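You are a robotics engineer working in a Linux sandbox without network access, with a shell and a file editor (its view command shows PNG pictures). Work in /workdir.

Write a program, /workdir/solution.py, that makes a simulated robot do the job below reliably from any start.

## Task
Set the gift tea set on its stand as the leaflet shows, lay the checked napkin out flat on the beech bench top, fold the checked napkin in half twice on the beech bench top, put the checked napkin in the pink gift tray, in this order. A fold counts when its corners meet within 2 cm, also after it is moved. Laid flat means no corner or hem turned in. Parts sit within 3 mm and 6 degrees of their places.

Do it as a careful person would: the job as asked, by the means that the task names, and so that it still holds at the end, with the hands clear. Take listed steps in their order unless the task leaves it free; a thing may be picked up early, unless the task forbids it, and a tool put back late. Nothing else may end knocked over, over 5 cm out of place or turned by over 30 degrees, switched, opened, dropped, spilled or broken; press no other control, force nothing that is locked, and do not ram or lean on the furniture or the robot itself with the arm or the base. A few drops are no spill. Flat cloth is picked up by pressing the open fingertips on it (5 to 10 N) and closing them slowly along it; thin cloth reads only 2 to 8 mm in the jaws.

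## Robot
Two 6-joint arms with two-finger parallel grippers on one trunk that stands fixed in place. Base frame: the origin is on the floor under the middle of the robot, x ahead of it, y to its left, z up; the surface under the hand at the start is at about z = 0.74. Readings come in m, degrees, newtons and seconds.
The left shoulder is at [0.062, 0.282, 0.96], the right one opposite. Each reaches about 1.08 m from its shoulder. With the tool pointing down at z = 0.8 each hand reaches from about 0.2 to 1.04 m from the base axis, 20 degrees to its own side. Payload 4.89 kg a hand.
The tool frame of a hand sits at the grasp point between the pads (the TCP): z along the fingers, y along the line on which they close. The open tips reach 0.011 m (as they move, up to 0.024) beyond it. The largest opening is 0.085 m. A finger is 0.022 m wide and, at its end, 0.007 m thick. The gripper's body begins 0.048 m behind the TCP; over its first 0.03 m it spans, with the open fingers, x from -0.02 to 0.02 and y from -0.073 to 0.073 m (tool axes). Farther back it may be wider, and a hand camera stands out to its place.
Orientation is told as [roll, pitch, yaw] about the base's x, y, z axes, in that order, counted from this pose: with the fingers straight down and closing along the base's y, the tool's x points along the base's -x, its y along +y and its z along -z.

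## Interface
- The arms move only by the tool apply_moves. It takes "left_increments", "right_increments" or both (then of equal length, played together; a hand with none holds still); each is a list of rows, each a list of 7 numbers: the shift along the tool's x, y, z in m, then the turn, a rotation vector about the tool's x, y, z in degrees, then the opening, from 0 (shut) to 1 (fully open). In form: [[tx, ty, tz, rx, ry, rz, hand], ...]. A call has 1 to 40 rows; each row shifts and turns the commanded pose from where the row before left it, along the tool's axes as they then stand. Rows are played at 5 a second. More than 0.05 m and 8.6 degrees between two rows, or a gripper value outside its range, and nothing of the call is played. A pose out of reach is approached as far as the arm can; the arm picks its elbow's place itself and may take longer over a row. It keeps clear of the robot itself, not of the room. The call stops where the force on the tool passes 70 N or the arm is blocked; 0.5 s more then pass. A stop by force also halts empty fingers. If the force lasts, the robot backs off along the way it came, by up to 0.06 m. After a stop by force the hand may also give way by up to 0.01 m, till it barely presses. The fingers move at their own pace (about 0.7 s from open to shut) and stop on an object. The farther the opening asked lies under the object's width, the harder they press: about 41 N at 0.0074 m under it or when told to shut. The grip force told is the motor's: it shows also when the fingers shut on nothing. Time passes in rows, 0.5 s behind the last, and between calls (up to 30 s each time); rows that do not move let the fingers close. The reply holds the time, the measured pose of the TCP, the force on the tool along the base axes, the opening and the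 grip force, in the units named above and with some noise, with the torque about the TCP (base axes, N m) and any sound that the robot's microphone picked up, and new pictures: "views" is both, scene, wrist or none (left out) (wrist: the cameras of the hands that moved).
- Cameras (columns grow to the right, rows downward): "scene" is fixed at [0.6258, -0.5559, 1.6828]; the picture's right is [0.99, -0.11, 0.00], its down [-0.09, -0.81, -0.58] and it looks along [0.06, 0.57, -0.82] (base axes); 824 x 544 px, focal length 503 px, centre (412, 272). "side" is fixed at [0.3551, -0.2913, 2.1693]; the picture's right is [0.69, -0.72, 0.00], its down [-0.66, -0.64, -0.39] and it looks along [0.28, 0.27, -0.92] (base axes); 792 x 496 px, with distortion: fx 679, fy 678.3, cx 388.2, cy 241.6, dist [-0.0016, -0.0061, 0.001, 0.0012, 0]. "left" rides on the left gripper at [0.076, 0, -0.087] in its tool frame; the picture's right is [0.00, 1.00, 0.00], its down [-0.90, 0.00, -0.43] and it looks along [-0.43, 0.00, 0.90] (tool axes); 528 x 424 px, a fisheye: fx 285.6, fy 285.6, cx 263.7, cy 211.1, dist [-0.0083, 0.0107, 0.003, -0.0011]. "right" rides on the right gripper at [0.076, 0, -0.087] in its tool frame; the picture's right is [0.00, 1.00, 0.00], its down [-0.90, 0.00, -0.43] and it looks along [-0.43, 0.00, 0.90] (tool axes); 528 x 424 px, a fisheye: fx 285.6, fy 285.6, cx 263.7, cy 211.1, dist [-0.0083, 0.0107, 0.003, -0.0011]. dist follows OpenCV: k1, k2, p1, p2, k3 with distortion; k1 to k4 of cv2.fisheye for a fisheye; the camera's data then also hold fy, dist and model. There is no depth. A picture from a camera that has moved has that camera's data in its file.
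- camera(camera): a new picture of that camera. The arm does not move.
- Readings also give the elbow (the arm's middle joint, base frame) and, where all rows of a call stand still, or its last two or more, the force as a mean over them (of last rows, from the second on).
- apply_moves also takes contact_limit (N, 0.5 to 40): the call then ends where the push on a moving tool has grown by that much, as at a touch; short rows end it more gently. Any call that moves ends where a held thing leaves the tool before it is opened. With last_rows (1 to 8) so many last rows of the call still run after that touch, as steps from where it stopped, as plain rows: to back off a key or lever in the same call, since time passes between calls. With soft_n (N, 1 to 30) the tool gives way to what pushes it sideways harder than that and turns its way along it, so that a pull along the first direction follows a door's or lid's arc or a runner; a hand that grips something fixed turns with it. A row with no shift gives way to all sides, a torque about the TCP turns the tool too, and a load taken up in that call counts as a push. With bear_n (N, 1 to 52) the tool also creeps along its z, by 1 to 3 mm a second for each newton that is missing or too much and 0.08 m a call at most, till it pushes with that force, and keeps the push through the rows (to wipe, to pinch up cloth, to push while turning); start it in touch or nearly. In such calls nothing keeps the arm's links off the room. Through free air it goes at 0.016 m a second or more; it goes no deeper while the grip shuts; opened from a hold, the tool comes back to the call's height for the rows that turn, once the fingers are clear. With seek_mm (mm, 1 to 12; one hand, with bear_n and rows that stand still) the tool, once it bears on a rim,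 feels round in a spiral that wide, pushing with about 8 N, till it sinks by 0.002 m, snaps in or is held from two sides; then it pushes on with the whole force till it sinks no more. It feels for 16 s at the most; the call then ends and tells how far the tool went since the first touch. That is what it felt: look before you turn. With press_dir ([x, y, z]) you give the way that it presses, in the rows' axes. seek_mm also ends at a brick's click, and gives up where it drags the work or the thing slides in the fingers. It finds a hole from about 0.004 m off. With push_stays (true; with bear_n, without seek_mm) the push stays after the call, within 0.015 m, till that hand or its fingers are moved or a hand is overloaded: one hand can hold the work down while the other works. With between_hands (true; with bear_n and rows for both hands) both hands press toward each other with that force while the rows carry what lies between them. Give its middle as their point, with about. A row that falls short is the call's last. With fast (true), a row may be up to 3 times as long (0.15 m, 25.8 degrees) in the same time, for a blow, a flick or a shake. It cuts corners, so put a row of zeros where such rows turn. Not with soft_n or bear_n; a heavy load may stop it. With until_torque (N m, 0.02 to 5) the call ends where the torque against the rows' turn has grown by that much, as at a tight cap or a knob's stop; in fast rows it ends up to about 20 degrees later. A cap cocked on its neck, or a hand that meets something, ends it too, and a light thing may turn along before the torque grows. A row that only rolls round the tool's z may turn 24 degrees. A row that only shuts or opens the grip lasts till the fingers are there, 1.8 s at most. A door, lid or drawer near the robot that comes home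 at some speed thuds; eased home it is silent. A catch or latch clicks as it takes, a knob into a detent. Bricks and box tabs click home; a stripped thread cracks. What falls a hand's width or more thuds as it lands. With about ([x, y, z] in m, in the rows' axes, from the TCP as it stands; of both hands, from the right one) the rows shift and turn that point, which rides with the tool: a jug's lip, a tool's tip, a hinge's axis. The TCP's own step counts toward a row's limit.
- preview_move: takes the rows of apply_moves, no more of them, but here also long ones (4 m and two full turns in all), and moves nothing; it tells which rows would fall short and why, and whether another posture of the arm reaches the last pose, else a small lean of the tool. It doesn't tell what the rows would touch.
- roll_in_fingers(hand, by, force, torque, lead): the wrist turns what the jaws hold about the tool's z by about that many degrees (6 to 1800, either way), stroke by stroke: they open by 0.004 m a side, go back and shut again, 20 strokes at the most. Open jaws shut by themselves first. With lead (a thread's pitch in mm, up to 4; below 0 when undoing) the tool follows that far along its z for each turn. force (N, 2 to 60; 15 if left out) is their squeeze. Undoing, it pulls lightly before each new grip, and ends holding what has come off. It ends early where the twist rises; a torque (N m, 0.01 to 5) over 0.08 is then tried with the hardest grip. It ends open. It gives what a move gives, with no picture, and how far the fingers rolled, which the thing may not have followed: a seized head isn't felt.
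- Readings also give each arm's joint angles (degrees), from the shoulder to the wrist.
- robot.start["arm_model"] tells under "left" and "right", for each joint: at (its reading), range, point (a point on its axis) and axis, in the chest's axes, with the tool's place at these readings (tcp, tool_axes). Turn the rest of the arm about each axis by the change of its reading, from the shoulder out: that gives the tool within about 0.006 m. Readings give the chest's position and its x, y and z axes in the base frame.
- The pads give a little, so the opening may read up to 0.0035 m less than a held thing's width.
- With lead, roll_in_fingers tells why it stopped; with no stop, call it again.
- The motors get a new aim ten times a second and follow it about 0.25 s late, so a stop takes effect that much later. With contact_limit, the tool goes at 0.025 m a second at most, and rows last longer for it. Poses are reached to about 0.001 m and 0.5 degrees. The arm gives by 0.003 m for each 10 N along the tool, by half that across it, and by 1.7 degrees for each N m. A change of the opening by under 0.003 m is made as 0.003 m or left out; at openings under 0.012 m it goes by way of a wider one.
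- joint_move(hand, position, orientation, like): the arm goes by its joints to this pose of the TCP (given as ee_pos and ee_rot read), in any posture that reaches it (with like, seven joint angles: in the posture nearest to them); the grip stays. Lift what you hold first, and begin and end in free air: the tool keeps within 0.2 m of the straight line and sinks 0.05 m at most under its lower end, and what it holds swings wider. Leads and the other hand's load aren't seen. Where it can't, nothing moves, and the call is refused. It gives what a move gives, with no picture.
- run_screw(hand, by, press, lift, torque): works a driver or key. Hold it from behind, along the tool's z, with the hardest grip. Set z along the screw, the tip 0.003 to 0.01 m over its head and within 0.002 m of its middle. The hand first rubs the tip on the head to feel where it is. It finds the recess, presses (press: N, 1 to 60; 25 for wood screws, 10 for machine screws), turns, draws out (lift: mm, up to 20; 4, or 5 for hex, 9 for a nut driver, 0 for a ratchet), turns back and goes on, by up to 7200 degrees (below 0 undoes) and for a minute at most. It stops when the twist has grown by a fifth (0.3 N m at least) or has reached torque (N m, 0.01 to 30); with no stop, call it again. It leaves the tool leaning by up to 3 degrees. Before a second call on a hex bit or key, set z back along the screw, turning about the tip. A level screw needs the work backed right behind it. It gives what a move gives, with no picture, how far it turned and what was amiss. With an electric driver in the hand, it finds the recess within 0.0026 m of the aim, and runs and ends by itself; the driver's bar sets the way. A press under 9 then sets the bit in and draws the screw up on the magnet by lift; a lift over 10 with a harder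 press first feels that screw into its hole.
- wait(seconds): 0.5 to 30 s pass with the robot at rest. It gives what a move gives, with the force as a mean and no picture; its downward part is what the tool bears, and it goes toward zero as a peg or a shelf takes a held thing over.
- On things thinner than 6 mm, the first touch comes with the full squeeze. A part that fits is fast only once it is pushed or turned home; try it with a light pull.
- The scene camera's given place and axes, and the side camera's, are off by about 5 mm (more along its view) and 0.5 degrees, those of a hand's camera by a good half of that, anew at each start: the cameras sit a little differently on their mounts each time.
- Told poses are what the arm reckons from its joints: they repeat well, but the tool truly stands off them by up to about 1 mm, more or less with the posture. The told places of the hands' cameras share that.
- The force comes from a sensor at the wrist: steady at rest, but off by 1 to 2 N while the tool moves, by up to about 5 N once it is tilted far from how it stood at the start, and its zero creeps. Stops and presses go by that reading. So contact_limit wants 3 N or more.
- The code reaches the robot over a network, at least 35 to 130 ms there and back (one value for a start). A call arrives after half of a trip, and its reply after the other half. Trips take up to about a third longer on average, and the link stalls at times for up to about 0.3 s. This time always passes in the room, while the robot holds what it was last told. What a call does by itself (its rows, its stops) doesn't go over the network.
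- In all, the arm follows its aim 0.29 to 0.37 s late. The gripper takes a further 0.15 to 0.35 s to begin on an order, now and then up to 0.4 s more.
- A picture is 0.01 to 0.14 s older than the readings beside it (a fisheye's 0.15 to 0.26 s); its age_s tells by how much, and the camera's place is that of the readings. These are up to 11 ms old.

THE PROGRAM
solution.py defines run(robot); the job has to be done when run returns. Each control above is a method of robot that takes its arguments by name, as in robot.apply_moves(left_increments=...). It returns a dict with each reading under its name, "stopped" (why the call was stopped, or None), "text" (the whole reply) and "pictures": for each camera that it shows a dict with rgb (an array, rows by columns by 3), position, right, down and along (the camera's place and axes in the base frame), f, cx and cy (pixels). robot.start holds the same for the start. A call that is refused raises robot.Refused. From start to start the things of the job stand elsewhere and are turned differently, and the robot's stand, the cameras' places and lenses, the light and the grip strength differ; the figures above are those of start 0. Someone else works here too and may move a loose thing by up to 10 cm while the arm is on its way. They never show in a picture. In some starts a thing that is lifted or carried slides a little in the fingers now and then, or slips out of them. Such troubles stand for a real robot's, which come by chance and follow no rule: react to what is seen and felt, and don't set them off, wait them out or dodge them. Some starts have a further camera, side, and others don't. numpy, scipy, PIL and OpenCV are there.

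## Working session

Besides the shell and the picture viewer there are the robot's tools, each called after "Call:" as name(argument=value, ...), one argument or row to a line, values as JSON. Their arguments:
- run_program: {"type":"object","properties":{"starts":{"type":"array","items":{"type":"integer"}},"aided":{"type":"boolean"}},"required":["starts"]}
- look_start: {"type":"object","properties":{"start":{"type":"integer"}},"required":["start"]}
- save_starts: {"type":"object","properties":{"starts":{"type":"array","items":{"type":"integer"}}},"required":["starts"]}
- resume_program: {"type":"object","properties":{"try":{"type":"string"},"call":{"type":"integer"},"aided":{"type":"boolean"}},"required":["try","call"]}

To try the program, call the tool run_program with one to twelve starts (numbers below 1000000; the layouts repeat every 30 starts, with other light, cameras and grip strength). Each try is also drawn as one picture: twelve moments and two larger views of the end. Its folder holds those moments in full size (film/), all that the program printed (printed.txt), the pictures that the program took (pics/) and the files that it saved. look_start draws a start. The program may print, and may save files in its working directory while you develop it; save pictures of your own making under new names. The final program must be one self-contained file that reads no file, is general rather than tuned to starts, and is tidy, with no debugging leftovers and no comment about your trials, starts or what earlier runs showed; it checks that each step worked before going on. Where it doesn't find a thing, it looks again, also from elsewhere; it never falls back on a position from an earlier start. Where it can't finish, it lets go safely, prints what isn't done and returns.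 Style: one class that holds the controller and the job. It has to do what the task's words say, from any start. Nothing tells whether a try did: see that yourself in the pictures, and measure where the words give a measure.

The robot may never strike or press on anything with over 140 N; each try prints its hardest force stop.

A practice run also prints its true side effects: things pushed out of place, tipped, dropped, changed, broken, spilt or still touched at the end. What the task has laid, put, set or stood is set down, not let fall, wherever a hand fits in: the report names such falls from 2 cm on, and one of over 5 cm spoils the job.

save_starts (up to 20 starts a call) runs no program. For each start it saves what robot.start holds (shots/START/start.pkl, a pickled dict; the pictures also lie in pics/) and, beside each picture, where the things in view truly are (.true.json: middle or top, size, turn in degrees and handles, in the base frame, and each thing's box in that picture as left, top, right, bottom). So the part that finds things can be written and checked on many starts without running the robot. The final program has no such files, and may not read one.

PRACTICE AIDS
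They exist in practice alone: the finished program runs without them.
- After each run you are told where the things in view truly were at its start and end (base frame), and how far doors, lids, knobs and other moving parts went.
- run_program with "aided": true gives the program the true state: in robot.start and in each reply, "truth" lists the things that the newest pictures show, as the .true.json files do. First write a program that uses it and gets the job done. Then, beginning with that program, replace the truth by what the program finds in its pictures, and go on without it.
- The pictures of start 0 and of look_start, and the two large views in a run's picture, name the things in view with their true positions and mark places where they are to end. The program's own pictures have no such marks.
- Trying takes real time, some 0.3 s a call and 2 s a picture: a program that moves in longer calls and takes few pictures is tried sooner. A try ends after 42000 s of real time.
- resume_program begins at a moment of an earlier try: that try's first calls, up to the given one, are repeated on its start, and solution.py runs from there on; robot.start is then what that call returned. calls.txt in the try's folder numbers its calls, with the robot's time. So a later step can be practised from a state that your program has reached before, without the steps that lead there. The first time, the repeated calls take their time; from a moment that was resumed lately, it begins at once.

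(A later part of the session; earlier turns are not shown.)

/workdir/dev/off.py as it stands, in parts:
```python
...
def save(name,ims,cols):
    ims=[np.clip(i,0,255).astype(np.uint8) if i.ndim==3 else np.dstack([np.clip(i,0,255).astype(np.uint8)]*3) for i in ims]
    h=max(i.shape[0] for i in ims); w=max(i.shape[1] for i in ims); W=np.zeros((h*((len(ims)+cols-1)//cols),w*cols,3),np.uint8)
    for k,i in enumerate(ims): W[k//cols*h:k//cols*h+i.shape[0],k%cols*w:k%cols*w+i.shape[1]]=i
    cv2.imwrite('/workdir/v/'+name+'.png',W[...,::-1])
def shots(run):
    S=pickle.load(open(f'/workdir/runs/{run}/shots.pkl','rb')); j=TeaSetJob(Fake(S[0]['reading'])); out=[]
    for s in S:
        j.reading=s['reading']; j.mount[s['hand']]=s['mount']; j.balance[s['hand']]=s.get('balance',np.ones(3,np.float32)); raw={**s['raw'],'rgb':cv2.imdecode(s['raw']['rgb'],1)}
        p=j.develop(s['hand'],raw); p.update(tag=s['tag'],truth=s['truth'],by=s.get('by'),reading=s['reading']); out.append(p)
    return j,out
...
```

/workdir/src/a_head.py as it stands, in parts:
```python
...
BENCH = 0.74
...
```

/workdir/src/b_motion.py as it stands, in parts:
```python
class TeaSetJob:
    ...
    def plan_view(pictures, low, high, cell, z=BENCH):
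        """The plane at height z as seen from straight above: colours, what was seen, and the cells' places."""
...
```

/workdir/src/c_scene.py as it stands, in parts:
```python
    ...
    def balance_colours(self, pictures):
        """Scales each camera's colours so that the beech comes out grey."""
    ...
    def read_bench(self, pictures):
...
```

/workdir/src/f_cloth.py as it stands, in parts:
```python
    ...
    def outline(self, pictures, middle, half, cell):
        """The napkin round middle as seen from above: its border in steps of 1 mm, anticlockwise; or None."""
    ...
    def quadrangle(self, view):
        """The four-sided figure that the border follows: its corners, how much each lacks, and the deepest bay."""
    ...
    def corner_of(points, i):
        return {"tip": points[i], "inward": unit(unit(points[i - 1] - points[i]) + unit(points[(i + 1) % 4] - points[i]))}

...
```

```bash
cd /workdir && sed -n 330,420p src/f_cloth.py; cat src/e_tray.py; cat dev/log.py dev/m4.py dev/state.py dev/t_seq.py dev/off.py
```

```text
                if (stalled >= 3 and view["area"] < 0.06) or not self.spread_by_pair(spots):
                    stalled, best = 0, 0.0
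                    self.draw_out(spots[attempt % 2:])
            except Trouble as trouble:
                self.log('TROUBLE',trouble)
                self.put_down()
        raise Trouble("the napkin could not be laid flat")

    def make_room(self):
        """Chooses the strip of bench for the napkin and slides the tray out of it."""
        ends = [place[0][1] - np.abs(turn(UP, place[1])[1, :2]) @ size[:2] for place, size in ((self.stand, STAND), (self.board, BOARD))]
        self.lane = min(ends[0] - 0.235, ends[1] - 0.22, 0.0)
        self.slide_tray(np.array([self.front + 0.565, self.right_edge + 0.135, BENCH]), 0.0)

    # ------------------------------------------------------------------ folding the napkin

    def fold_arc(self, hand, spot, axes, target, end):
        """Poses that carry a pinched corner over in an arc; the part in the fingers unrolls onto the target."""
        a, b = spot["tip"] + GATHER * spot["inward"], target["tip"] + self.LANDING * target["inward"]
        arc = np.radians(np.linspace(0, 180, 9)[1:])
        turned = between(hand, self.pinch_poses(spot, axes)[2], self.touching(b, end), np.minimum(arc / 2.7, 1))
        return [self.touching(level(a + (b - a) * (1 - np.cos(t)) / 2, BENCH + 0.008 + 0.32 * np.linalg.norm(b - a) * np.sin(t)), pose[1])
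                for t, pose in zip(arc, turned)]

    def landing_ways(self, hand, target, outer):
        """Costs and poses of a hand that leans out over the target corner with that finger (1 or -1) below."""
        out, point = -target["inward"], level(target["tip"] + self.LANDING * target["inward"], BENCH + 0.008)
        ways = [(2 * (45 - lean) + abs(tilt), self.touching(point, turn(out, tilt) @ tool(outer * np.cross(UP, out), out, lean)))
                for lean in (45, 32, 20) for tilt in (0, 15, -15, 30, -30)]
        return [(cost, pose) for cost, pose in ways if reach(hand, *pose) and self.clear({hand: pose})]

    def plan_fold(self, points, edge):
        """Cost, grips and stations that carry the corners of that edge over onto the opposite ones; or None."""
        moves = [(self.corner_of(points, a), self.corner_of(points, b % 4)) for a, b in ((edge, edge + 3), ((edge + 1) % 4, edge + 2))]
        plans = []
        for order, fingers in itertools.product((moves, moves[::-1]), itertools.product((1, -1), repeat=2)):
            starts, ends = [], []
            for hand, (spot, target), finger in zip(SIDE, order, fingers):
                starts.append([(angle(axes[:, 2], -UP), self.pinch_poses(spot, axes)[1])
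                               for axes in self.pinch_ways(hand, spot, (0, 15, -15, 30, -30)) if finger * axes[:, 1] @ spot["inward"] > 0])
                ends.append(self.landing_ways(hand, target, finger))
            pairs = [sorted(((a[0] + b[0], {"left": a[1], "right": b[1]}) for a, b in itertools.product(*ways)), key=lambda pair: pair[0])
                     for ways in (starts, ends)]
            pairs = [list(itertools.islice((pair for pair in ways if self.free(pair[1])), 5)) for ways in pairs]
            plans += [(a[0] + b[0], order, a[1], b[1]) for a, b in itertools.product(*pairs)]
        for cost, order, start, end in sorted(plans, key=lambda plan: plan[0]):
            grips = {hand: (spot, start[hand][1]) for hand, (spot, _) in zip(SIDE, order)}
            arcs = [self.fold_arc(hand, *grips[hand], target, end[hand][1]) for hand, (_, target) in zip(SIDE, order)]
            stations = [dict(zip(SIDE, pair)) for pair in zip(*arcs)]
            if all(abs(turns(hand, start[hand], end[hand])[1]) < 150 for hand in SIDE) and self.carriable([start] + stations):
                return cost, grips, stations
        return None

    @staticmethod
    def halved(points, edge):
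        """The corners after a fold of that edge."""
        points = points.copy()
        for a, b in ((edge, edge + 3), ((edge + 1) % 4, edge + 2)):
            points[a] = (points[a] + points[b % 4]) / 2
        return points

    def choose_folds(self, points):
        """The edge to fold first so that the arms have it easiest with both folds, or None."""
        costs = {}
        for edge in range(4):
            first = self.plan_fold(points, edge)
            seconds = [self.plan_fold(self.halved(points, edge), (edge + k) % 4) for k in (1, 3)] if first else []
            if any(seconds):
                costs[edge] = first[0] + min(second[0] for second in seconds if second)
        self.log('costs',costs)
        return min(costs, key=costs.get, default=None)

    def fold(self, points, edges):
        """Folds the handiest of these edges onto the opposite one and returns it."""
        plans = [(plan, edge) for edge in edges for plan in [self.plan_fold(points, edge)] if plan]
        if not plans:
            raise Trouble("the arms do not reach for the fold")
        (_, grips, stations), edge = min(plans, key=lambda entry: entry[0][0])
        self.pinch(grips, stray=0.012)
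        self.follow(stations, 0.02)
        self.let_go(SIDE)
        self.napkin = self.halved(points, edge).mean(0)
        return edge

    LANDING = 0.032

    # ------------------------------------------------------------------ the tray

    @staticmethod
    def touching(point, axes, opening=0.0):
        """Pose with the middle of the fingertips over the point and the lower fingertip at its height."""
        tips = gripper_points(opening, 1)[:18] @ axes[2]
        return level(point - tip_reach(opening) * axes[:, 2], point[2] - tips.min()), axes

    def clear(self, poses, opening=0.2, tray=True):
        """Whether the grippers at these poses keep off the tea set, the board, the leaflet and the tray."""
        boxes = [(self.stand, (*STAND[:2], 0.085), 0.015), (self.board, BOARD, 0.005)] + [(self.tray, TRAY, 0.006)] * tray
        for p, axes in poses.values():
            points = p + gripper_points(opening, 0.02) @ axes.T
            if (self.leaflet_gap(points) < 0.01).any() or any(box_gap(points, *box[:2]).min() < box[2] for box in boxes):
                return False
        return True

    def see_tray(self):
        picture = self.look(["right"], self.tray[0], 0.36, (180, 135, 225, 90, 270), (10, 25, 40))
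        found = (self.find_tray([picture]) if picture else None) or self.find_tray(self.overview())
        if found is None:
            raise Trouble("the tray was not found")
        self.tray = found

    def slide_tray(self, middle, yaw):
        """Takes the tray by its near wall and slides it to that place."""
        for attempt in range(4):
            self.see_tray()
            twist = (yaw - self.tray[1] + 45) % 90 - 45
            if np.linalg.norm(self.tray[0] - middle) < 0.018 and abs(twist) < 8:
                return
            for wall, side in itertools.product((180, 270, 90), (-90, 90)):
                start, goal = (self.touching(c + (TRAY[0] - 0.003) * heading(a + wall) + 0.009 * UP, tool(heading(a + wall + side)))
                               for c, a in (self.tray, (middle, self.tray[1] + twist)))
                stations = [{"right": self.aloft(start, BENCH + 0.05)}, {"right": start}, {"right": goal}]
                if self.carriable(stations) and self.clear(stations[1], 0.55, tray=False):
                    break
            else:
                raise Trouble("the tray is out of reach")
            self.travel(stations[0], 0.55)
            if not self.go("right", self.to(*start), step=0.005, contact_limit=4):
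                self.go("right", self.to(opening=0.1, rows=4), self.to(opening=0.02), self.to(rows=3))
                try:
                    self.go("right", self.to(*goal), step=0.015, degrees=4)
                except Trouble:
                    pass
                self.go("right", self.to(opening=0.25), self.to(rows=3))
                self.tray = (middle, yaw)
            self.go("right", self.to(self.pose("right")[0] + 0.04 * UP), step=0.02)
        raise Trouble("the tray could not be moved to its place")

    def carriable(self, stations):
        """Whether the way is free and the tools roll the short way round on it."""
        return self.passable([stations[0], *stations]) and all(
            abs(turns(hand, a[hand], b[hand])[1]) < 175 for a, b in zip(stations, stations[1:]) for hand in b)


import pickle, time, traceback, base64, sys
class Proxy:
    def __init__(s,robot,job): s.r=robot; s.j=job; s.n=0; s.start=robot.start; s.Refused=robot.Refused; s.states={}
    def __getattr__(s,name):
        f=getattr(s.r,name)
        def call(**k):
            s.states[s.n]=pickle.dumps({a:v for a,v in s.j.__dict__.items() if a not in('robot','reading','shots','truth','seen_truth','lines')})
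            r=f(**k); s.n+=1; return r
        return call
class Dev(TeaSetJob):
    def __init__(self, robot):
        super().__init__(Proxy(robot,self)); self.shots=[]; self.tag=''; self.truth={}; self.note(robot.start); self.lines=open('log.txt','w')
        if STATE:
            n,st=pickle.loads(base64.b64decode(STATE)); self.__dict__.update(st); self.robot.n=n
            if 'left_ee_pos' not in self.reading: self.reading=robot.wait(seconds=0.5); self.robot.n+=1
            self.opening={h:float(min(1,self.width(h)/JAWS)) if self.width(h)>0.004 else 0.0 for h in SIDE}
    def note(self,r):
        T={}
        for t in r.get('truth') or []: T.setdefault(t['name'],[]).append(t)
        for k,v in T.items():
            if k!='gift teacup' or len(v)>=len(self.truth.get(k,[])): self.truth[k]=v
        self.seen_truth=T
    def log(self,*a):
        with np.printoptions(precision=4,suppress=True,legacy='1.25'): print(self.reading['time_s'],'#%d'%self.robot.n,' '.join(str(x) for x in a).replace('array','').replace('\n',''),file=self.lines,flush=True)
    def shoot(self,hand):
        r=self.robot.camera(camera=hand); self.note(r); raw=dict(r['pictures'][hand])
        self.shots.append(dict(hand=hand,raw={**raw,'rgb':cv2.imencode('.png',raw['rgb'])[1]},tag=self.tag,truth=self.seen_truth,mount=self.mount[hand],balance=self.balance[hand],call=self.robot.n,reading={k:v for k,v in self.reading.items() if k not in('pictures','truth','text','arm_model')}))
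        f=sys._getframe(1); names=[]
        while f and len(names)<4: names.append(f.f_code.co_name); f=f.f_back
        self.shots[-1]['by']=names
        nap=self.seen_truth.get('checked napkin')
        self.log('shot',len(self.shots)-1,hand,'/'.join(names[:3]),([[round(1000*o[0]),round(1000*o[1]),round(1000*o[2]-740)] for o in nap[0]['own_corners']],nap[0]['lies_open']) if nap and self.tag=='cloth' else '')
        return self.develop(hand,raw)
    def nap(self,label):
        self.note(self.robot.camera(camera='scene')); nap=self.seen_truth.get('checked napkin')
        if nap:
            C=np.array(nap[0]['own_corners']); D=sorted(round(1000*np.linalg.norm(a-b)) for a,b in itertools.combinations(C,2))
            self.log('NAP',label,[[round(1000*o[0]),round(1000*o[1]),round(1000*o[2]-740)] for o in C],D,nap[0]['lies_open'])
    def finish(self):
        self.robot.states[self.robot.n]=pickle.dumps({a:v for a,v in self.__dict__.items() if a not in('robot','reading','shots','truth','seen_truth','lines')})
        pickle.dump(self.shots,open('shots.pkl','wb')); pickle.dump(self.robot.states,open('states.pkl','wb'))
def run(robot):
    j=Dev(robot)
    try: main(j)
    except Exception as e: print(repr(e)[:200]); j.log(traceback.format_exc())
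    j.finish()
def main(j):
    if not STATE: j.survey(); j.park('left'); j.make_room()
    j.tag='cloth'
    P=j.lay_out(); j.log('flat',P)
    e=j.choose_folds(P); edges=[e]
    for n in range(2):
        e=j.fold(P,edges); j.nap('released')
        j.see_napkin()
        for i in (e+2,e+3):
            j.settle(P[i%4],j.corner_of(P,i%4)['inward'],0.012); j.nap('settled')
        v=j.see_napkin(); sh=j.quadrangle(v); j.log('shape',sh); H=j.halved(P,e)
        P=np.array([sh['points'][np.linalg.norm(sh['points']-h,axis=1).argmin()] for h in H]); edges=[(e+1)%4,(e+3)%4]
import sys,os,pickle,base64
if len(sys.argv)<3: print('STATE=None'); sys.exit()
run,n=sys.argv[1],int(sys.argv[2])
f=f'/workdir/runs/{run}/states.pkl'
if os.path.exists(f): st=pickle.loads(pickle.load(open(f,'rb'))[n])
else:
    exec(open('/workdir/dev/off.py').read())
    j,P=shots(run); j.balance_colours(P[:4]); [j.calibrate([p for p in P[:4] if p['hand']==h]) for h in SIDE]; j.read_bench(P[:4])
    j.slide_tray=lambda m,y: setattr(j,'tray',(m,y)); j.make_room(); j.tag='cloth'; j.napkin=np.array([j.front+0.2,j.lane,BENCH])
    st={a:v for a,v in j.__dict__.items() if a not in('robot','reading','slide_tray')}
print('STATE=%r'%base64.b64encode(pickle.dumps((n,st))).decode())
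exec(open('dev/off.py').read())
run=sys.argv[1]; by=sys.argv[2] if len(sys.argv)>2 else 'see_napkin'
first=int(sys.argv[3]) if len(sys.argv)>3 else 0
j,P=shots(run); S=P[:4]; j.balance_colours(S); j.read_bench(S)
ims=[]
for k,p in enumerate(P):
    if by in p['by'] and k>=first and len(ims)<15:
        nap=p['truth'].get('checked napkin')
        if not nap: continue
        c=np.array(nap[0]['centre'])
        img,seen,pl=j.plan_view([p],c-0.21,c+0.21,0.0012,BENCH+0.002)
        img=np.ascontiguousarray(np.clip(img,0,255).astype(np.uint8)[::-1,::-1])
        cv2.putText(img,'%d %s'%(k,[int(round(1000*(o[2]-0.74))) for o in sorted(nap[0]['own_corners'],key=lambda o:np.arctan2(o[1]-c[1],o[0]-c[0]))]),(5,15),0,0.5,(255,255,0))
        ims.append(img)
save('seq',ims,5)
import pickle,sys,glob,json
src=''.join(open(f).read() for f in sorted(glob.glob('/workdir/src/[a-y]_*.py')))
exec(compile(src,'all','exec'))
class Fake:
    def __init__(s,start): s.start=start
def job(i): return TeaSetJob(Fake(pickle.load(open(f'/workdir/shots/{i}/start.pkl','rb'))))
def save(name,ims,cols):
    ims=[np.clip(i,0,255).astype(np.uint8) if i.ndim==3 else np.dstack([np.clip(i,0,255).astype(np.uint8)]*3) for i in ims]
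    h=max(i.shape[0] for i in ims); w=max(i.shape[1] for i in ims); W=np.zeros((h*((len(ims)+cols-1)//cols),w*cols,3),np.uint8)
    for k,i in enumerate(ims): W[k//cols*h:k//cols*h+i.shape[0],k%cols*w:k%cols*w+i.shape[1]]=i
    cv2.imwrite('/workdir/v/'+name+'.png',W[...,::-1])
def shots(run):
    S=pickle.load(open(f'/workdir/runs/{run}/shots.pkl','rb')); j=TeaSetJob(Fake(S[0]['reading'])); out=[]
    for s in S:
        j.reading=s['reading']; j.mount[s['hand']]=s['mount']; j.balance[s['hand']]=s.get('balance',np.ones(3,np.float32)); raw={**s['raw'],'rgb':cv2.imdecode(s['raw']['rgb'],1)}
        p=j.develop(s['hand'],raw); p.update(tag=s['tag'],truth=s['truth'],by=s.get('by'),reading=s['reading']); out.append(p)
    return j,out
R21=['021_start%d'%i for i in (0,3,4,7,8,11,19,24,25,22)]
def target(p,D=0.165): t,A=p['tool']; return t+A@(CAMERA+D*np.array([-0.259,0,0.966]))
def crop(p,c,r=50,s=2):
    u,v=project(p,np.array(c,float)); return cv2.resize(cv2.getRectSubPix(p['rgb'],(2*r,2*r),(float(u),float(v))),None,fx=s,fy=s,interpolation=cv2.INTER_CUBIC)
```

```bash
cd /workdir && cat src/c_scene.py; ls runs | tail -40; cat truth.py
```

```text
    # ------------------------------------------------------------------ the bench and what is on it

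    def overview(self, shift=0.0):
        """Four pictures that cover the near part of the bench."""
        pictures = []
        for x, tilt in ((0.43, 0), (0.76, 20)):
            targets = {"left": np.array([x, 0.33 + shift, BENCH]), "right": np.array([x, -0.22 + shift, BENCH])}
            self.travel({hand: self.viewpoint(targets[hand], 0.42, 180, tilt) for hand in SIDE}, 1.0)
            pictures += [self.shoot(hand) for hand in SIDE]
        return pictures

    def balance_colours(self, pictures):
        """Scales each camera's colours so that the beech comes out grey."""
        for hand in SIDE:
            own = [picture for picture in pictures if picture["hand"] == hand]
            image, seen, _ = self.plan_view(own, (0.46, 0.2 * SIDE[hand] - 0.15), (0.85, 0.2 * SIDE[hand] + 0.4), 0.005)
            ratios = np.log((image[seen] + 1) / (image[seen][:, 1:2] + 1))
            warm = ratios[:, 2] < np.median(ratios[:, 2]) + 0.1
            gains = np.exp(-np.median(ratios[warm], 0)).astype(np.float32)
            self.balance[hand] = self.balance[hand] * gains
            for picture in own:
                picture["rgb"] = picture["rgb"] * gains

    def survey(self):
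        for shift in (0.0, 0.07, -0.07):
            pictures = self.overview(shift)
            self.balance_colours(pictures)
            for hand in SIDE:
                self.calibrate([picture for picture in pictures if picture["hand"] == hand])
            if self.read_bench(pictures):
                return pictures
        raise Trouble("the bench, the stand or the tray was not found")

    def read_bench(self, pictures):
        cell = 0.003
        image, seen, places = self.plan_view(pictures, (0.2, -0.7), (1.1, 0.8), cell)
        blue, green, _ = tones(image)
        wood = seen & (blue < 0.3) & (np.abs(green) < 0.1)
        xs, ys = places[:, 0, 0], places[0, :, 1]
        across = wood[:, (ys > -0.3) & (ys < 0.55)].mean(1) > 0.5
        if not across.any():
            return False
        self.front = xs[across.argmax()] + 0.01
        self.right_edge = ys[(wood[(xs > self.front) & (xs < self.front + 0.45)].mean(0) > 0.35).argmax()] + 0.008
        on_bench = seen & (places[..., 0] > self.front) & (places[..., 1] > self.right_edge)
        cloth = self.cloth_mask(image, on_bench, cell)
        self.napkin = places[cloth].mean(0) if cloth.any() else None
        paper = on_bench & ~grown(cloth, 3) & (blue > 0.3) & (green > -0.12) & (places[..., 0] > self.front + 0.36)
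        paper &= (places[..., 1] > self.right_edge + 0.2) & (places[..., 1] < self.right_edge + 1.1)
        for blob in blobs(grown(grown(paper, -2), 2), 0.01 / cell ** 2)[:1]:
            self.leaflet = self.foot_line(places[blob])
        self.tray = self.tray_home = self.find_tray(pictures)
        self.stand = self.find_stand(pictures)
        self.board = self.find_board(pictures) if self.stand else None
        return None not in (self.tray, self.stand, self.board)

    @staticmethod
    def foot_line(points):
        """Middle, backward direction and half length of the edge on which the leaflet stands."""
        hull = cv2.approxPolyDP(cv2.convexHull(points[:, :2].astype(np.float32)), 0.004, True)[:, 0]
        edges = [(level(a, BENCH), level(b, BENCH)) for a, b in zip(hull, np.roll(hull, -1, 0))]
        a, b = max(edges, key=lambda e: (e[0][1] - e[1][1]) - 0.7 * abs(e[0][0] - e[1][0]))
        length = np.linalg.norm(b - a)
        return (a + b) / 2, np.cross(UP, unit(b - a)), max(length / 2, 0.42 - length / 2)

    def find_tray(self, pictures):
        cell = 0.002
        image, seen, places = self.plan_view(pictures, (0.2, -0.7), (1.2, 0.3), cell, BENCH + TRAY[2])
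        pink = grown(grown(seen & (tones(image)[1] < -0.11), 2), -2)
        for blob in blobs(pink, 0.004 / cell ** 2)[:2]:
            middle, yaw, sides = rectangle(places[blob])
            if np.abs(sides - 2 * TRAY[0]).max() < 0.025:
                ray = min((middle - picture["position"] for picture in pictures), key=np.linalg.norm)
                for axis, side in zip((heading(yaw), heading(yaw + 90)), sides):
                    middle += axis * np.clip(ray @ axis / 0.15, -1, 1) * (side / 2 - TRAY[0])
                return middle, (yaw + 45) % 90 - 45
        return None

    @staticmethod
    def match(maps, pattern, places, reach_out, yaws):
        """Place (middle, yaw) and score of the best fit of pattern(x, y, yaw), one layer for each map."""
        cell = places[1, 0, 0] - places[0, 0, 0]
        n = int(reach_out / cell)
        x, y = np.mgrid[-n:n + 1, -n:n + 1] * cell
        best = (-np.inf, None)
        for yaw in yaws:
            c, s, _ = heading(yaw)
            layers = pattern(c * x + s * y, c * y - s * x, yaw)
            score = sum(cv2.filter2D(m.astype(np.float32), -1, layer.astype(np.float32), borderType=cv2.BORDER_CONSTANT)
                        for m, layer in zip(maps, layers))
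            i = np.unravel_index(score.argmax(), score.shape)
            if score[i] > best[0]:
                best = (score[i], (level(places[i], BENCH), float(yaw)))
        return best

    def find_stand(self, pictures):
        """The stand is a pale sheet with five dark seats."""
        image, seen, places = self.plan_view(pictures, (self.front, -0.2), (self.front + 0.45, 0.75), 0.003, BENCH + STAND[2])
        blue, green, bright = tones(image, 1.2)
        dark = np.clip(cv2.morphologyEx(bright, cv2.MORPH_BLACKHAT, np.ones((17, 17))) / 0.5, 0, 1) * seen
        pale = np.clip(blue / 0.25, 0, 1) * (blue < 0.9) * (green > -0.12) * seen

        def pattern(x, y, _):
            seat = np.any([np.hypot(x - u, y - v) < r - 0.002 for (u, v), r in zip(SEATS, SEAT_RADII)], 0)
            sheet = (np.abs(x) < STAND[0]) & (np.abs(y) < STAND[1])
            around = (np.abs(x) < STAND[0] + 0.012) & (np.abs(y) < STAND[1] + 0.012) & ~sheet
            return seat / seat.sum() - (sheet & ~seat) / (sheet & ~seat).sum(), 0.5 * (sheet / sheet.sum() - around / around.sum())

        score, place = self.match((dark, pale), pattern, places, 0.135, np.arange(0, 360, 3))
        self.scores = [score]
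        return place if score > 0.45 else None

    def find_board(self, pictures):
        """The board has the bench's colour, so it is found by the shade outside its four edges."""
        rises = 0
        for picture in pictures:
            image, seen, places = self.plan_view([picture], (self.front + 0.1, -0.1), (self.front + 0.5, 0.7), 0.002, BENCH + BOARD[2])
            blue, green, bright = tones(image, 0.6)
            wood = grown(seen, -3) & grown((blue < 0.3) & (np.abs(green) < 0.1), -2) & (box_gap(places, self.stand, STAND) > 0.008)
            slopes = [cv2.blur(slope * wood, size) for slope, size in zip(np.gradient(bright), ((5, 1), (1, 5)))]
            rises = np.maximum(rises, [np.clip((sign * slope - 0.015) / 0.06, 0, 1) for slope in slopes for sign in (1, -1)])

        def pattern(x, y, _):
            def edge(across, along, length):
                weight = (np.exp(-(across / 0.0025) ** 2) - 0.25 * np.exp(-((across - 0.01) / 0.005) ** 2)) * (np.abs(along) < length)
                return weight / weight[weight > 0].sum()
            return [edge(BOARD[1] - sign * y, x, BOARD[0]) for sign in (1, -1)] + [edge(BOARD[0] + sign * x, y, BOARD[1]) for sign in (1, -1)]

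        score, place = self.match(rises, pattern, places, 0.14, np.arange(66, 115, 1.5))
        self.scores.append(score)
        return place if score > 0.6 else None

    @staticmethod
    def cloth_mask(image, where, cell):
        """The napkin: what is paler than beech close to blue checks."""
        blue, green, _ = tones(image, 0.7)
        bluer = cv2.morphologyEx(blue, cv2.MORPH_TOPHAT, np.ones((2 * int(0.008 / cell) + 1,) * 2))
        checks = grown(where & (blue > 0.68) & (bluer > 0.15) & (green > -0.15), 0.013 / cell)
        mask = where & checks & (blue > 0.27) & (green > -0.15)
        found = blobs(grown(grown(mask, 1), -1), 0.0012 / cell ** 2)
        if not found:
            return np.zeros_like(where)
        outlines, _ = cv2.findContours(found[0].astype(np.uint8), cv2.RETR_EXTERNAL, cv2.CHAIN_APPROX_NONE)
        return cv2.fillPoly(np.zeros(mask.shape, np.uint8), outlines, 1) > 0
008_start15
008_start6
009_start6
010_start6
011_start6
012_start14
012_start18
012_start2
012_start8
013_start14
014_start14
015_start14
016_start14
017_start14
018_start14
019_start14
020_start14
021_start0
021_start11
021_start19
021_start22
021_start24
021_start25
021_start3
021_start4
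021_start7
021_start8
022_start0
022_start11
022_start24
022_start25
022_start3
022_start7
023_start0
024_start0
025_start0
026_start0
026_start19
026_start25
026_start3
import json,glob
def things(i):
    out=[]
    for f in sorted(glob.glob(f'/workdir/shots/{i}/pics/*.true.json')):
        for t in json.load(open(f))['things']:
            t=dict(t); t.pop('box',None)
            if t not in out: out.append(t)
    return out
```

```bash
cd /workdir && python3 dev/t_seq.py 026_start0 && cp v/seq.png v/seq0.png && python3 dev/t_seq.py 026_start25 && cp v/seq.png v/seq25.png && python3 dev/t_seq.py 026_start19 && cp v/seq.png v/seq19.png; ls runs/026_start0 runs/026_start0/film | head -40
```

```text
runs/026_start0:
calls.txt
film
film.png
log.txt
pics
printed.txt
shots.pkl
solution.py
states.pkl

runs/026_start0/film:
00_0s.png
01_44s.png
02_83s.png
03_123s.png
04_178s.png
05_260s.png
06_363s.png
07_508s.png
08_710s.png
09_833s.png
10_981s.png
11_1126s.png
```

View /workdir/v/seq0.png

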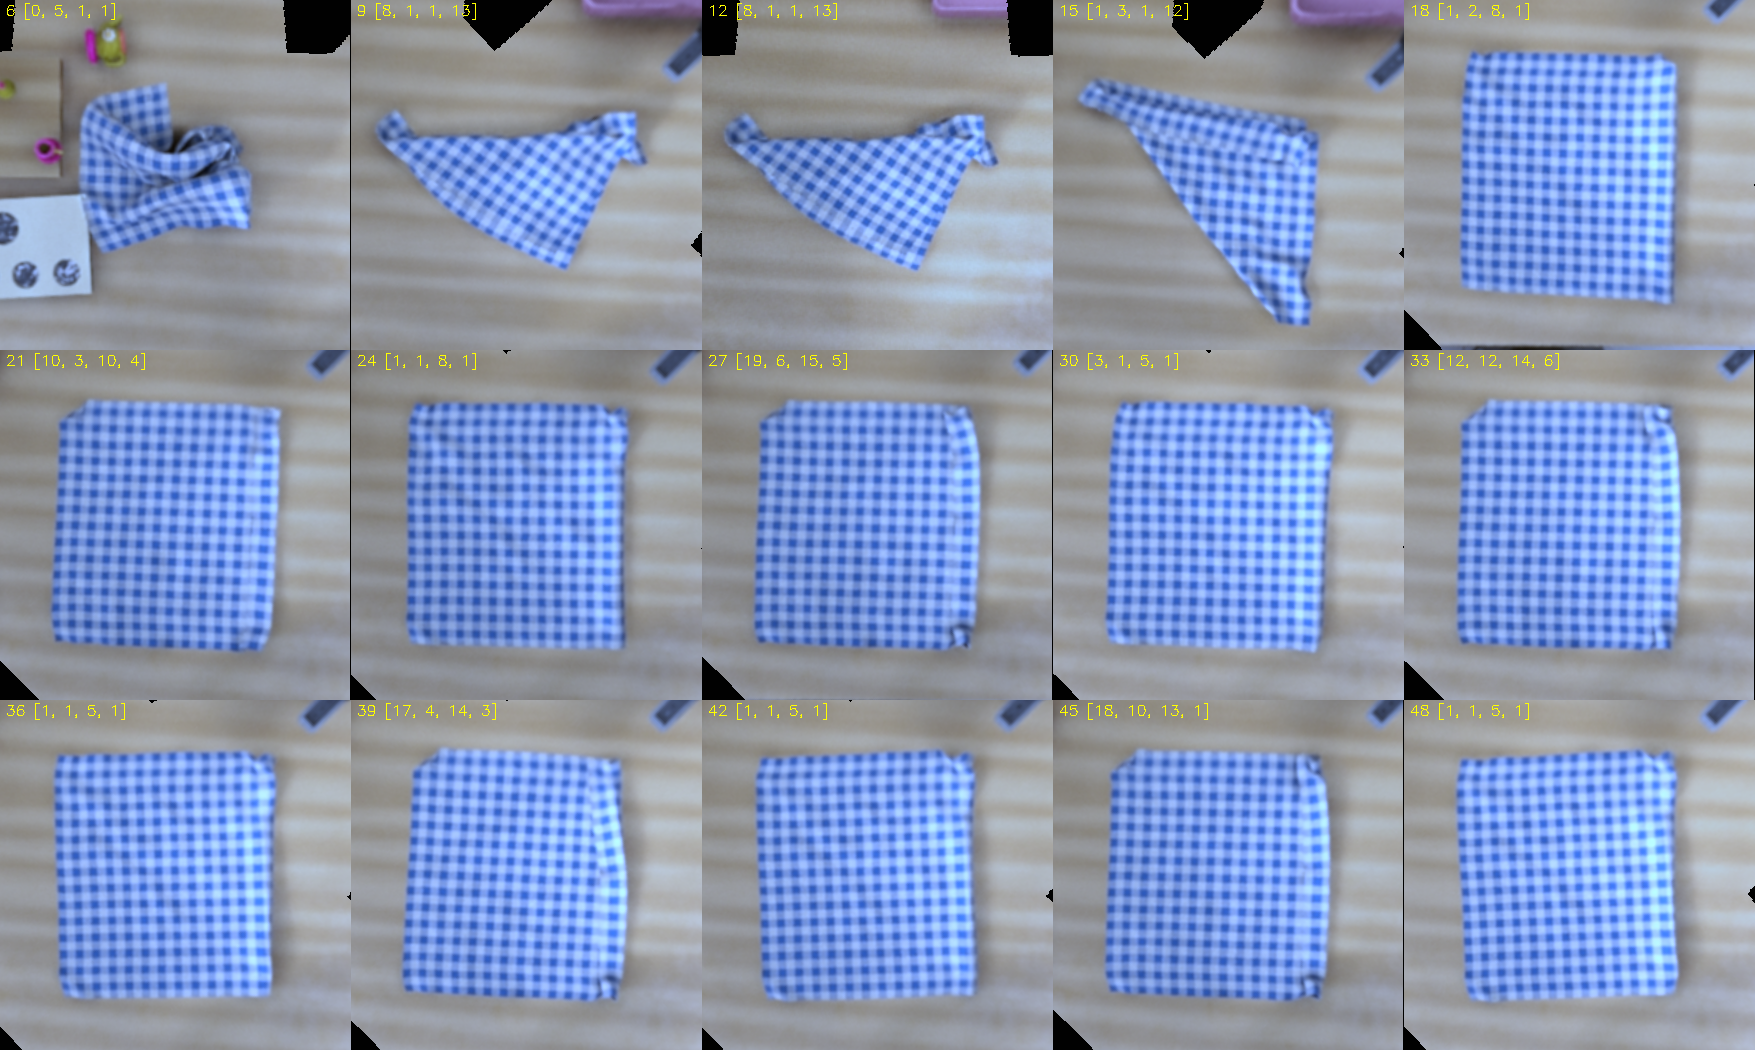

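View /workdir/v/seq25.png

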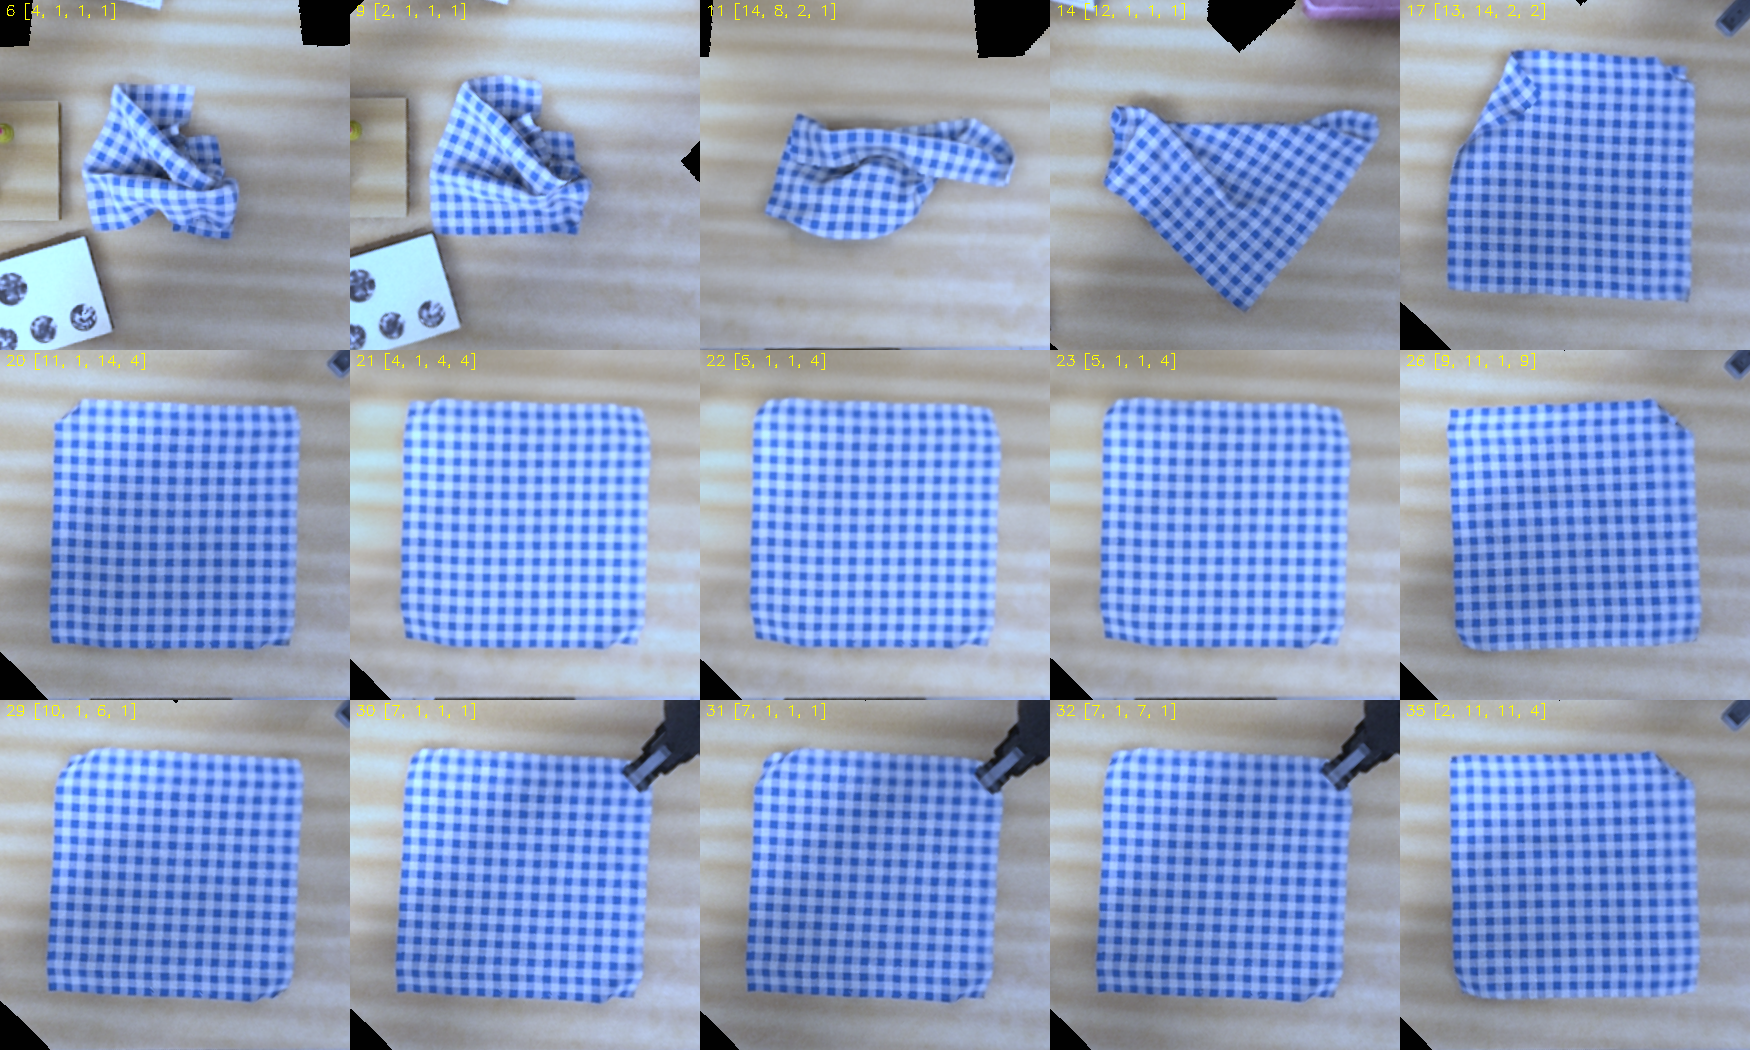

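```bash
cd /workdir && cat > dev/t_tips.py <<'E'
exec(open('dev/off.py').read())
run=sys.argv[1]; first=int(sys.argv[2]); last=int(sys.argv[3])
j,P=shots(run); S=P[:4]; j.balance_colours(S); j.read_bench(S)
ims=[]
for k,p in enumerate(P):
    if 'see_napkin' in p['by'] and first<=k<=last:
        nap=p['truth'].get('checked napkin')
        if not nap: continue
        c=np.array(nap[0]['centre']); v=j.outline([p],c,0.3,0.00125); sh=j.quadrangle(v)
        if not sh: continue
        C=np.array(nap[0]['own_corners']); row=[]
        order=np.argsort([np.arctan2(q[1]-c[1],q[0]-c[0]) for q in sh['points']])
        for i in order:
            q=sh['points'][i]; o=C[np.linalg.norm(C-q,axis=1).argmin()]; inw=j.corner_of(sh['points'],i)['inward']
            row.append('in%3d h%2d lack%2d'%(1000*(o-q)@inw,1000*(o[2]-0.74),1000*sh['lack'][i]))
            img,seen,pl=j.plan_view([p],q+0.02*inw-0.05,q+0.02*inw+0.05,0.0005,BENCH+0.002)
            img=np.ascontiguousarray(np.clip(img,0,255).astype(np.uint8)); u=(o-(q+0.02*inw-0.05))/0.0005
            cv2.circle(img,(int(u[1]),int(u[0])),3,(255,0,0),1)
            ims.append(img[::-1,::-1])
        print(k,' | '.join(row),nap[0]['lies_open'],np.round(sh['sides']*1000))
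save('tips',ims[:32],8)
print(nap)
E
python3 dev/t_tips.py 026_start25 20 50
```

```text
20 in 12 h11 lack 8 | in  1 h 1 lack 5 | in 30 h14 lack21 | in  8 h 4 lack 7 0.99 [295. 291. 294. 298.]
21 in 10 h 4 lack 9 | in  9 h 1 lack12 | in  7 h 4 lack 8 | in 11 h 4 lack12 0.98 [293. 292. 295. 297.]
22 in  7 h 5 lack 8 | in 10 h 1 lack13 | in 12 h 1 lack13 | in 12 h 4 lack12 0.99 [293. 291. 297. 298.]
23 in  8 h 5 lack 9 | in 11 h 1 lack14 | in 13 h 1 lack13 | in 11 h 4 lack12 0.99 [293. 291. 296. 297.]
26 in 10 h 9 lack 8 | in 32 h11 lack30 | in  1 h 1 lack 2 | in 13 h 9 lack11 0.98 [291. 296. 296. 293.]
29 in 23 h10 lack17 | in  3 h 1 lack 7 | in 20 h 6 lack20 | in  2 h 1 lack 4 0.98 [296. 294. 296. 295.]
30 in 14 h 7 lack12 | in  5 h 1 lack22 | in 11 h 1 lack12 | in  3 h 1 lack 3 0.99 [297. 294. 296. 295.]
31 in 13 h 7 lack11 | in  7 h 1 lack21 | in 17 h 1 lack18 | in  2 h 1 lack 3 0.99 [295. 294. 297. 295.]
32 in 13 h 7 lack12 | in  7 h 1 lack23 | in 13 h 7 lack12 | in  2 h 1 lack 3 0.99 [295. 294. 297. 295.]
35 in  9 h 2 lack 9 | in 30 h11 lack29 | in  7 h11 lack 3 | in 12 h 4 lack13 0.98 [292. 297. 294. 293.]
38 in 10 h 1 lack11 | in 19 h 7 lack17 | in -2 h 1 lack 0 | in 18 h10 lack15 0.98 [293. 295. 297. 291.]
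39 in 11 h 1 lack10 | in  5 h 1 lack 8 | in  8 h 1 lack13 | in 21 h10 lack15 0.99 [296. 298. 295. 293.]
42 in  8 h 3 lack 8 | in 11 h16 lack 3 | in 33 h12 lack31 | in 12 h 7 lack10 0.96 [295. 298. 286. 290.]
43 in  6 h 4 lack 8 | in 11 h11 lack 9 | in 27 h 1 lack16 | in 10 h 7 lack 9 0.97 [295. 296. 291. 293.]
44 in  7 h 4 lack 8 | in  9 h 8 lack 9 | in 22 h 1 lack15 | in 12 h 9 lack10 0.97 [296. 293. 294. 293.]
45 in 10 h 2 lack11 | in  9 h 7 lack10 | in 25 h 1 lack16 | in 13 h11 lack10 0.99 [296. 294. 296. 293.]
48 in  8 h 1 lack 9 | in 21 h16 lack17 | in  5 h14 lack 3 | in 18 h12 lack12 0.95 [277. 296. 294. 296.]
[{'name': 'checked napkin', 'centre': [0.599, -0.005, 0.742], 'corners': [[0.47, 0.139, 0.743], [0.456, -0.146, 0.741], [0.718, -0.149, 0.741], [0.733, 0.135, 0.754]], 'top_z': 0.76, 'own_corners': [[0.733, 0.135, 0.754], [0.464, 0.128, 0.752], [0.456, -0.146, 0.741], [0.732, -0.133, 0.756]], 'lies_open': 0.95}]
```

View /workdir/v/tips.png

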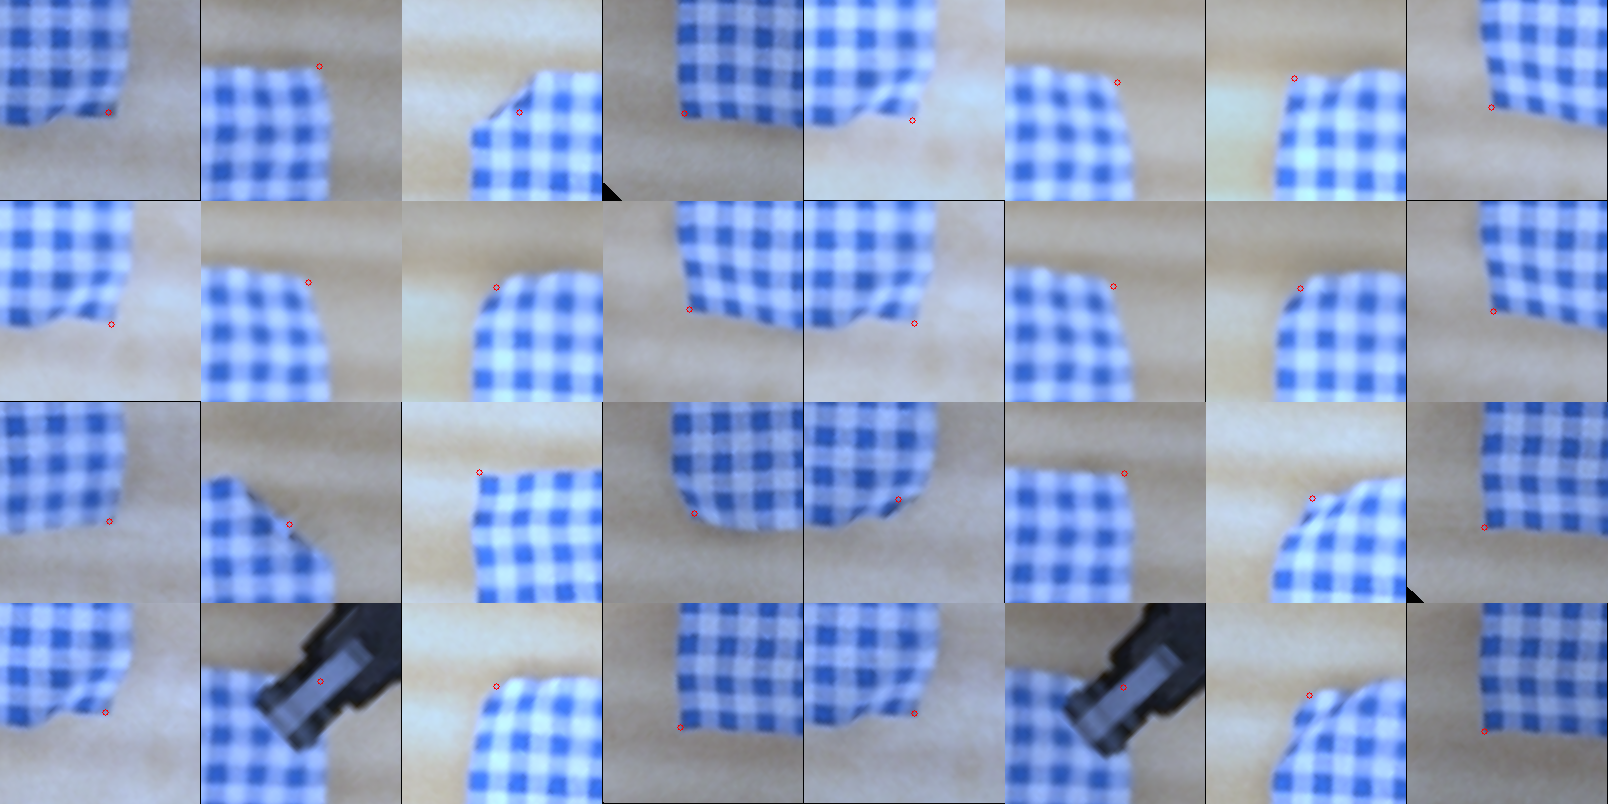

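```bash
cd /workdir && cut -c1-260 runs/026_start3/log.txt | tail -28; tail -5 runs/026_start3/calls.txt | cut -c1-400
```

```text
2.5 #2 shot 0 left overview/survey/main 
2.5 #3 shot 1 right overview/survey/main 
5.5 #5 shot 2 left overview/survey/main 
5.5 #6 shot 3 right overview/survey/main 
12.9 #9 shot 4 right look/see_tray/slide_tray 
34.1 #17 shot 5 right look/see_tray/slide_tray 
38.2 #19 shot 6 right look/see_napkin/lay_out ([[549, 47, 1], [661, -7, 1], [733, 70, 1], [557, 153, 1]], 0.28)
38.2 #19 area 0.26840277777777777 {'points': ([[ 0.5637,  0.194 ,  0.742 ],       [ 0.5451, -0.0721,  0.742 ],       [ 0.6644,  0.0074,  0.742 ],       [ 0.7509,  0.1083,  0.742 ]]), 'lack': ([0.0333, 0.0559, 0.002 , 0.0324]), 'bay': 0.04741493967000152, 'side
38.2 #19 pair 0.41017117072212717 [(([0.5567, 0.1533, 0.742 ]), -0.05), (([ 0.5622, -0.0169,  0.742 ]), 0.01)]
45.5 #21 shot 7 left pinch/spread_by_pair/lay_out ([[549, 47, 1], [661, -7, 1], [733, 70, 1], [557, 153, 1]], 0.28)
45.5 #21 offset left [ 0.0035 -0.0035  0.    ]
45.5 #22 shot 8 right pinch/spread_by_pair/lay_out ([[549, 47, 1], [661, -7, 1], [733, 70, 1], [557, 153, 1]], 0.28)
45.5 #22 offset right [0.0001 0.0001 0.    ]
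48.3 #23 TROUBLE the left hand fell short of its place
51.0 #24 Traceback (most recent call last):  File "solution.py", line 954, in lay_out    if (stalled >= 3 and view["area"] < 0.06) or not self.spread_by_pair(spots):                                                     ~~~~~~~~~~~~~~~~~~~^^^^^^^  File "solution
20 45.5 s apply_moves
21 45.6 s camera
22 45.7 s camera
23 48.3 s apply_moves
24 51.0 s apply_moves
```

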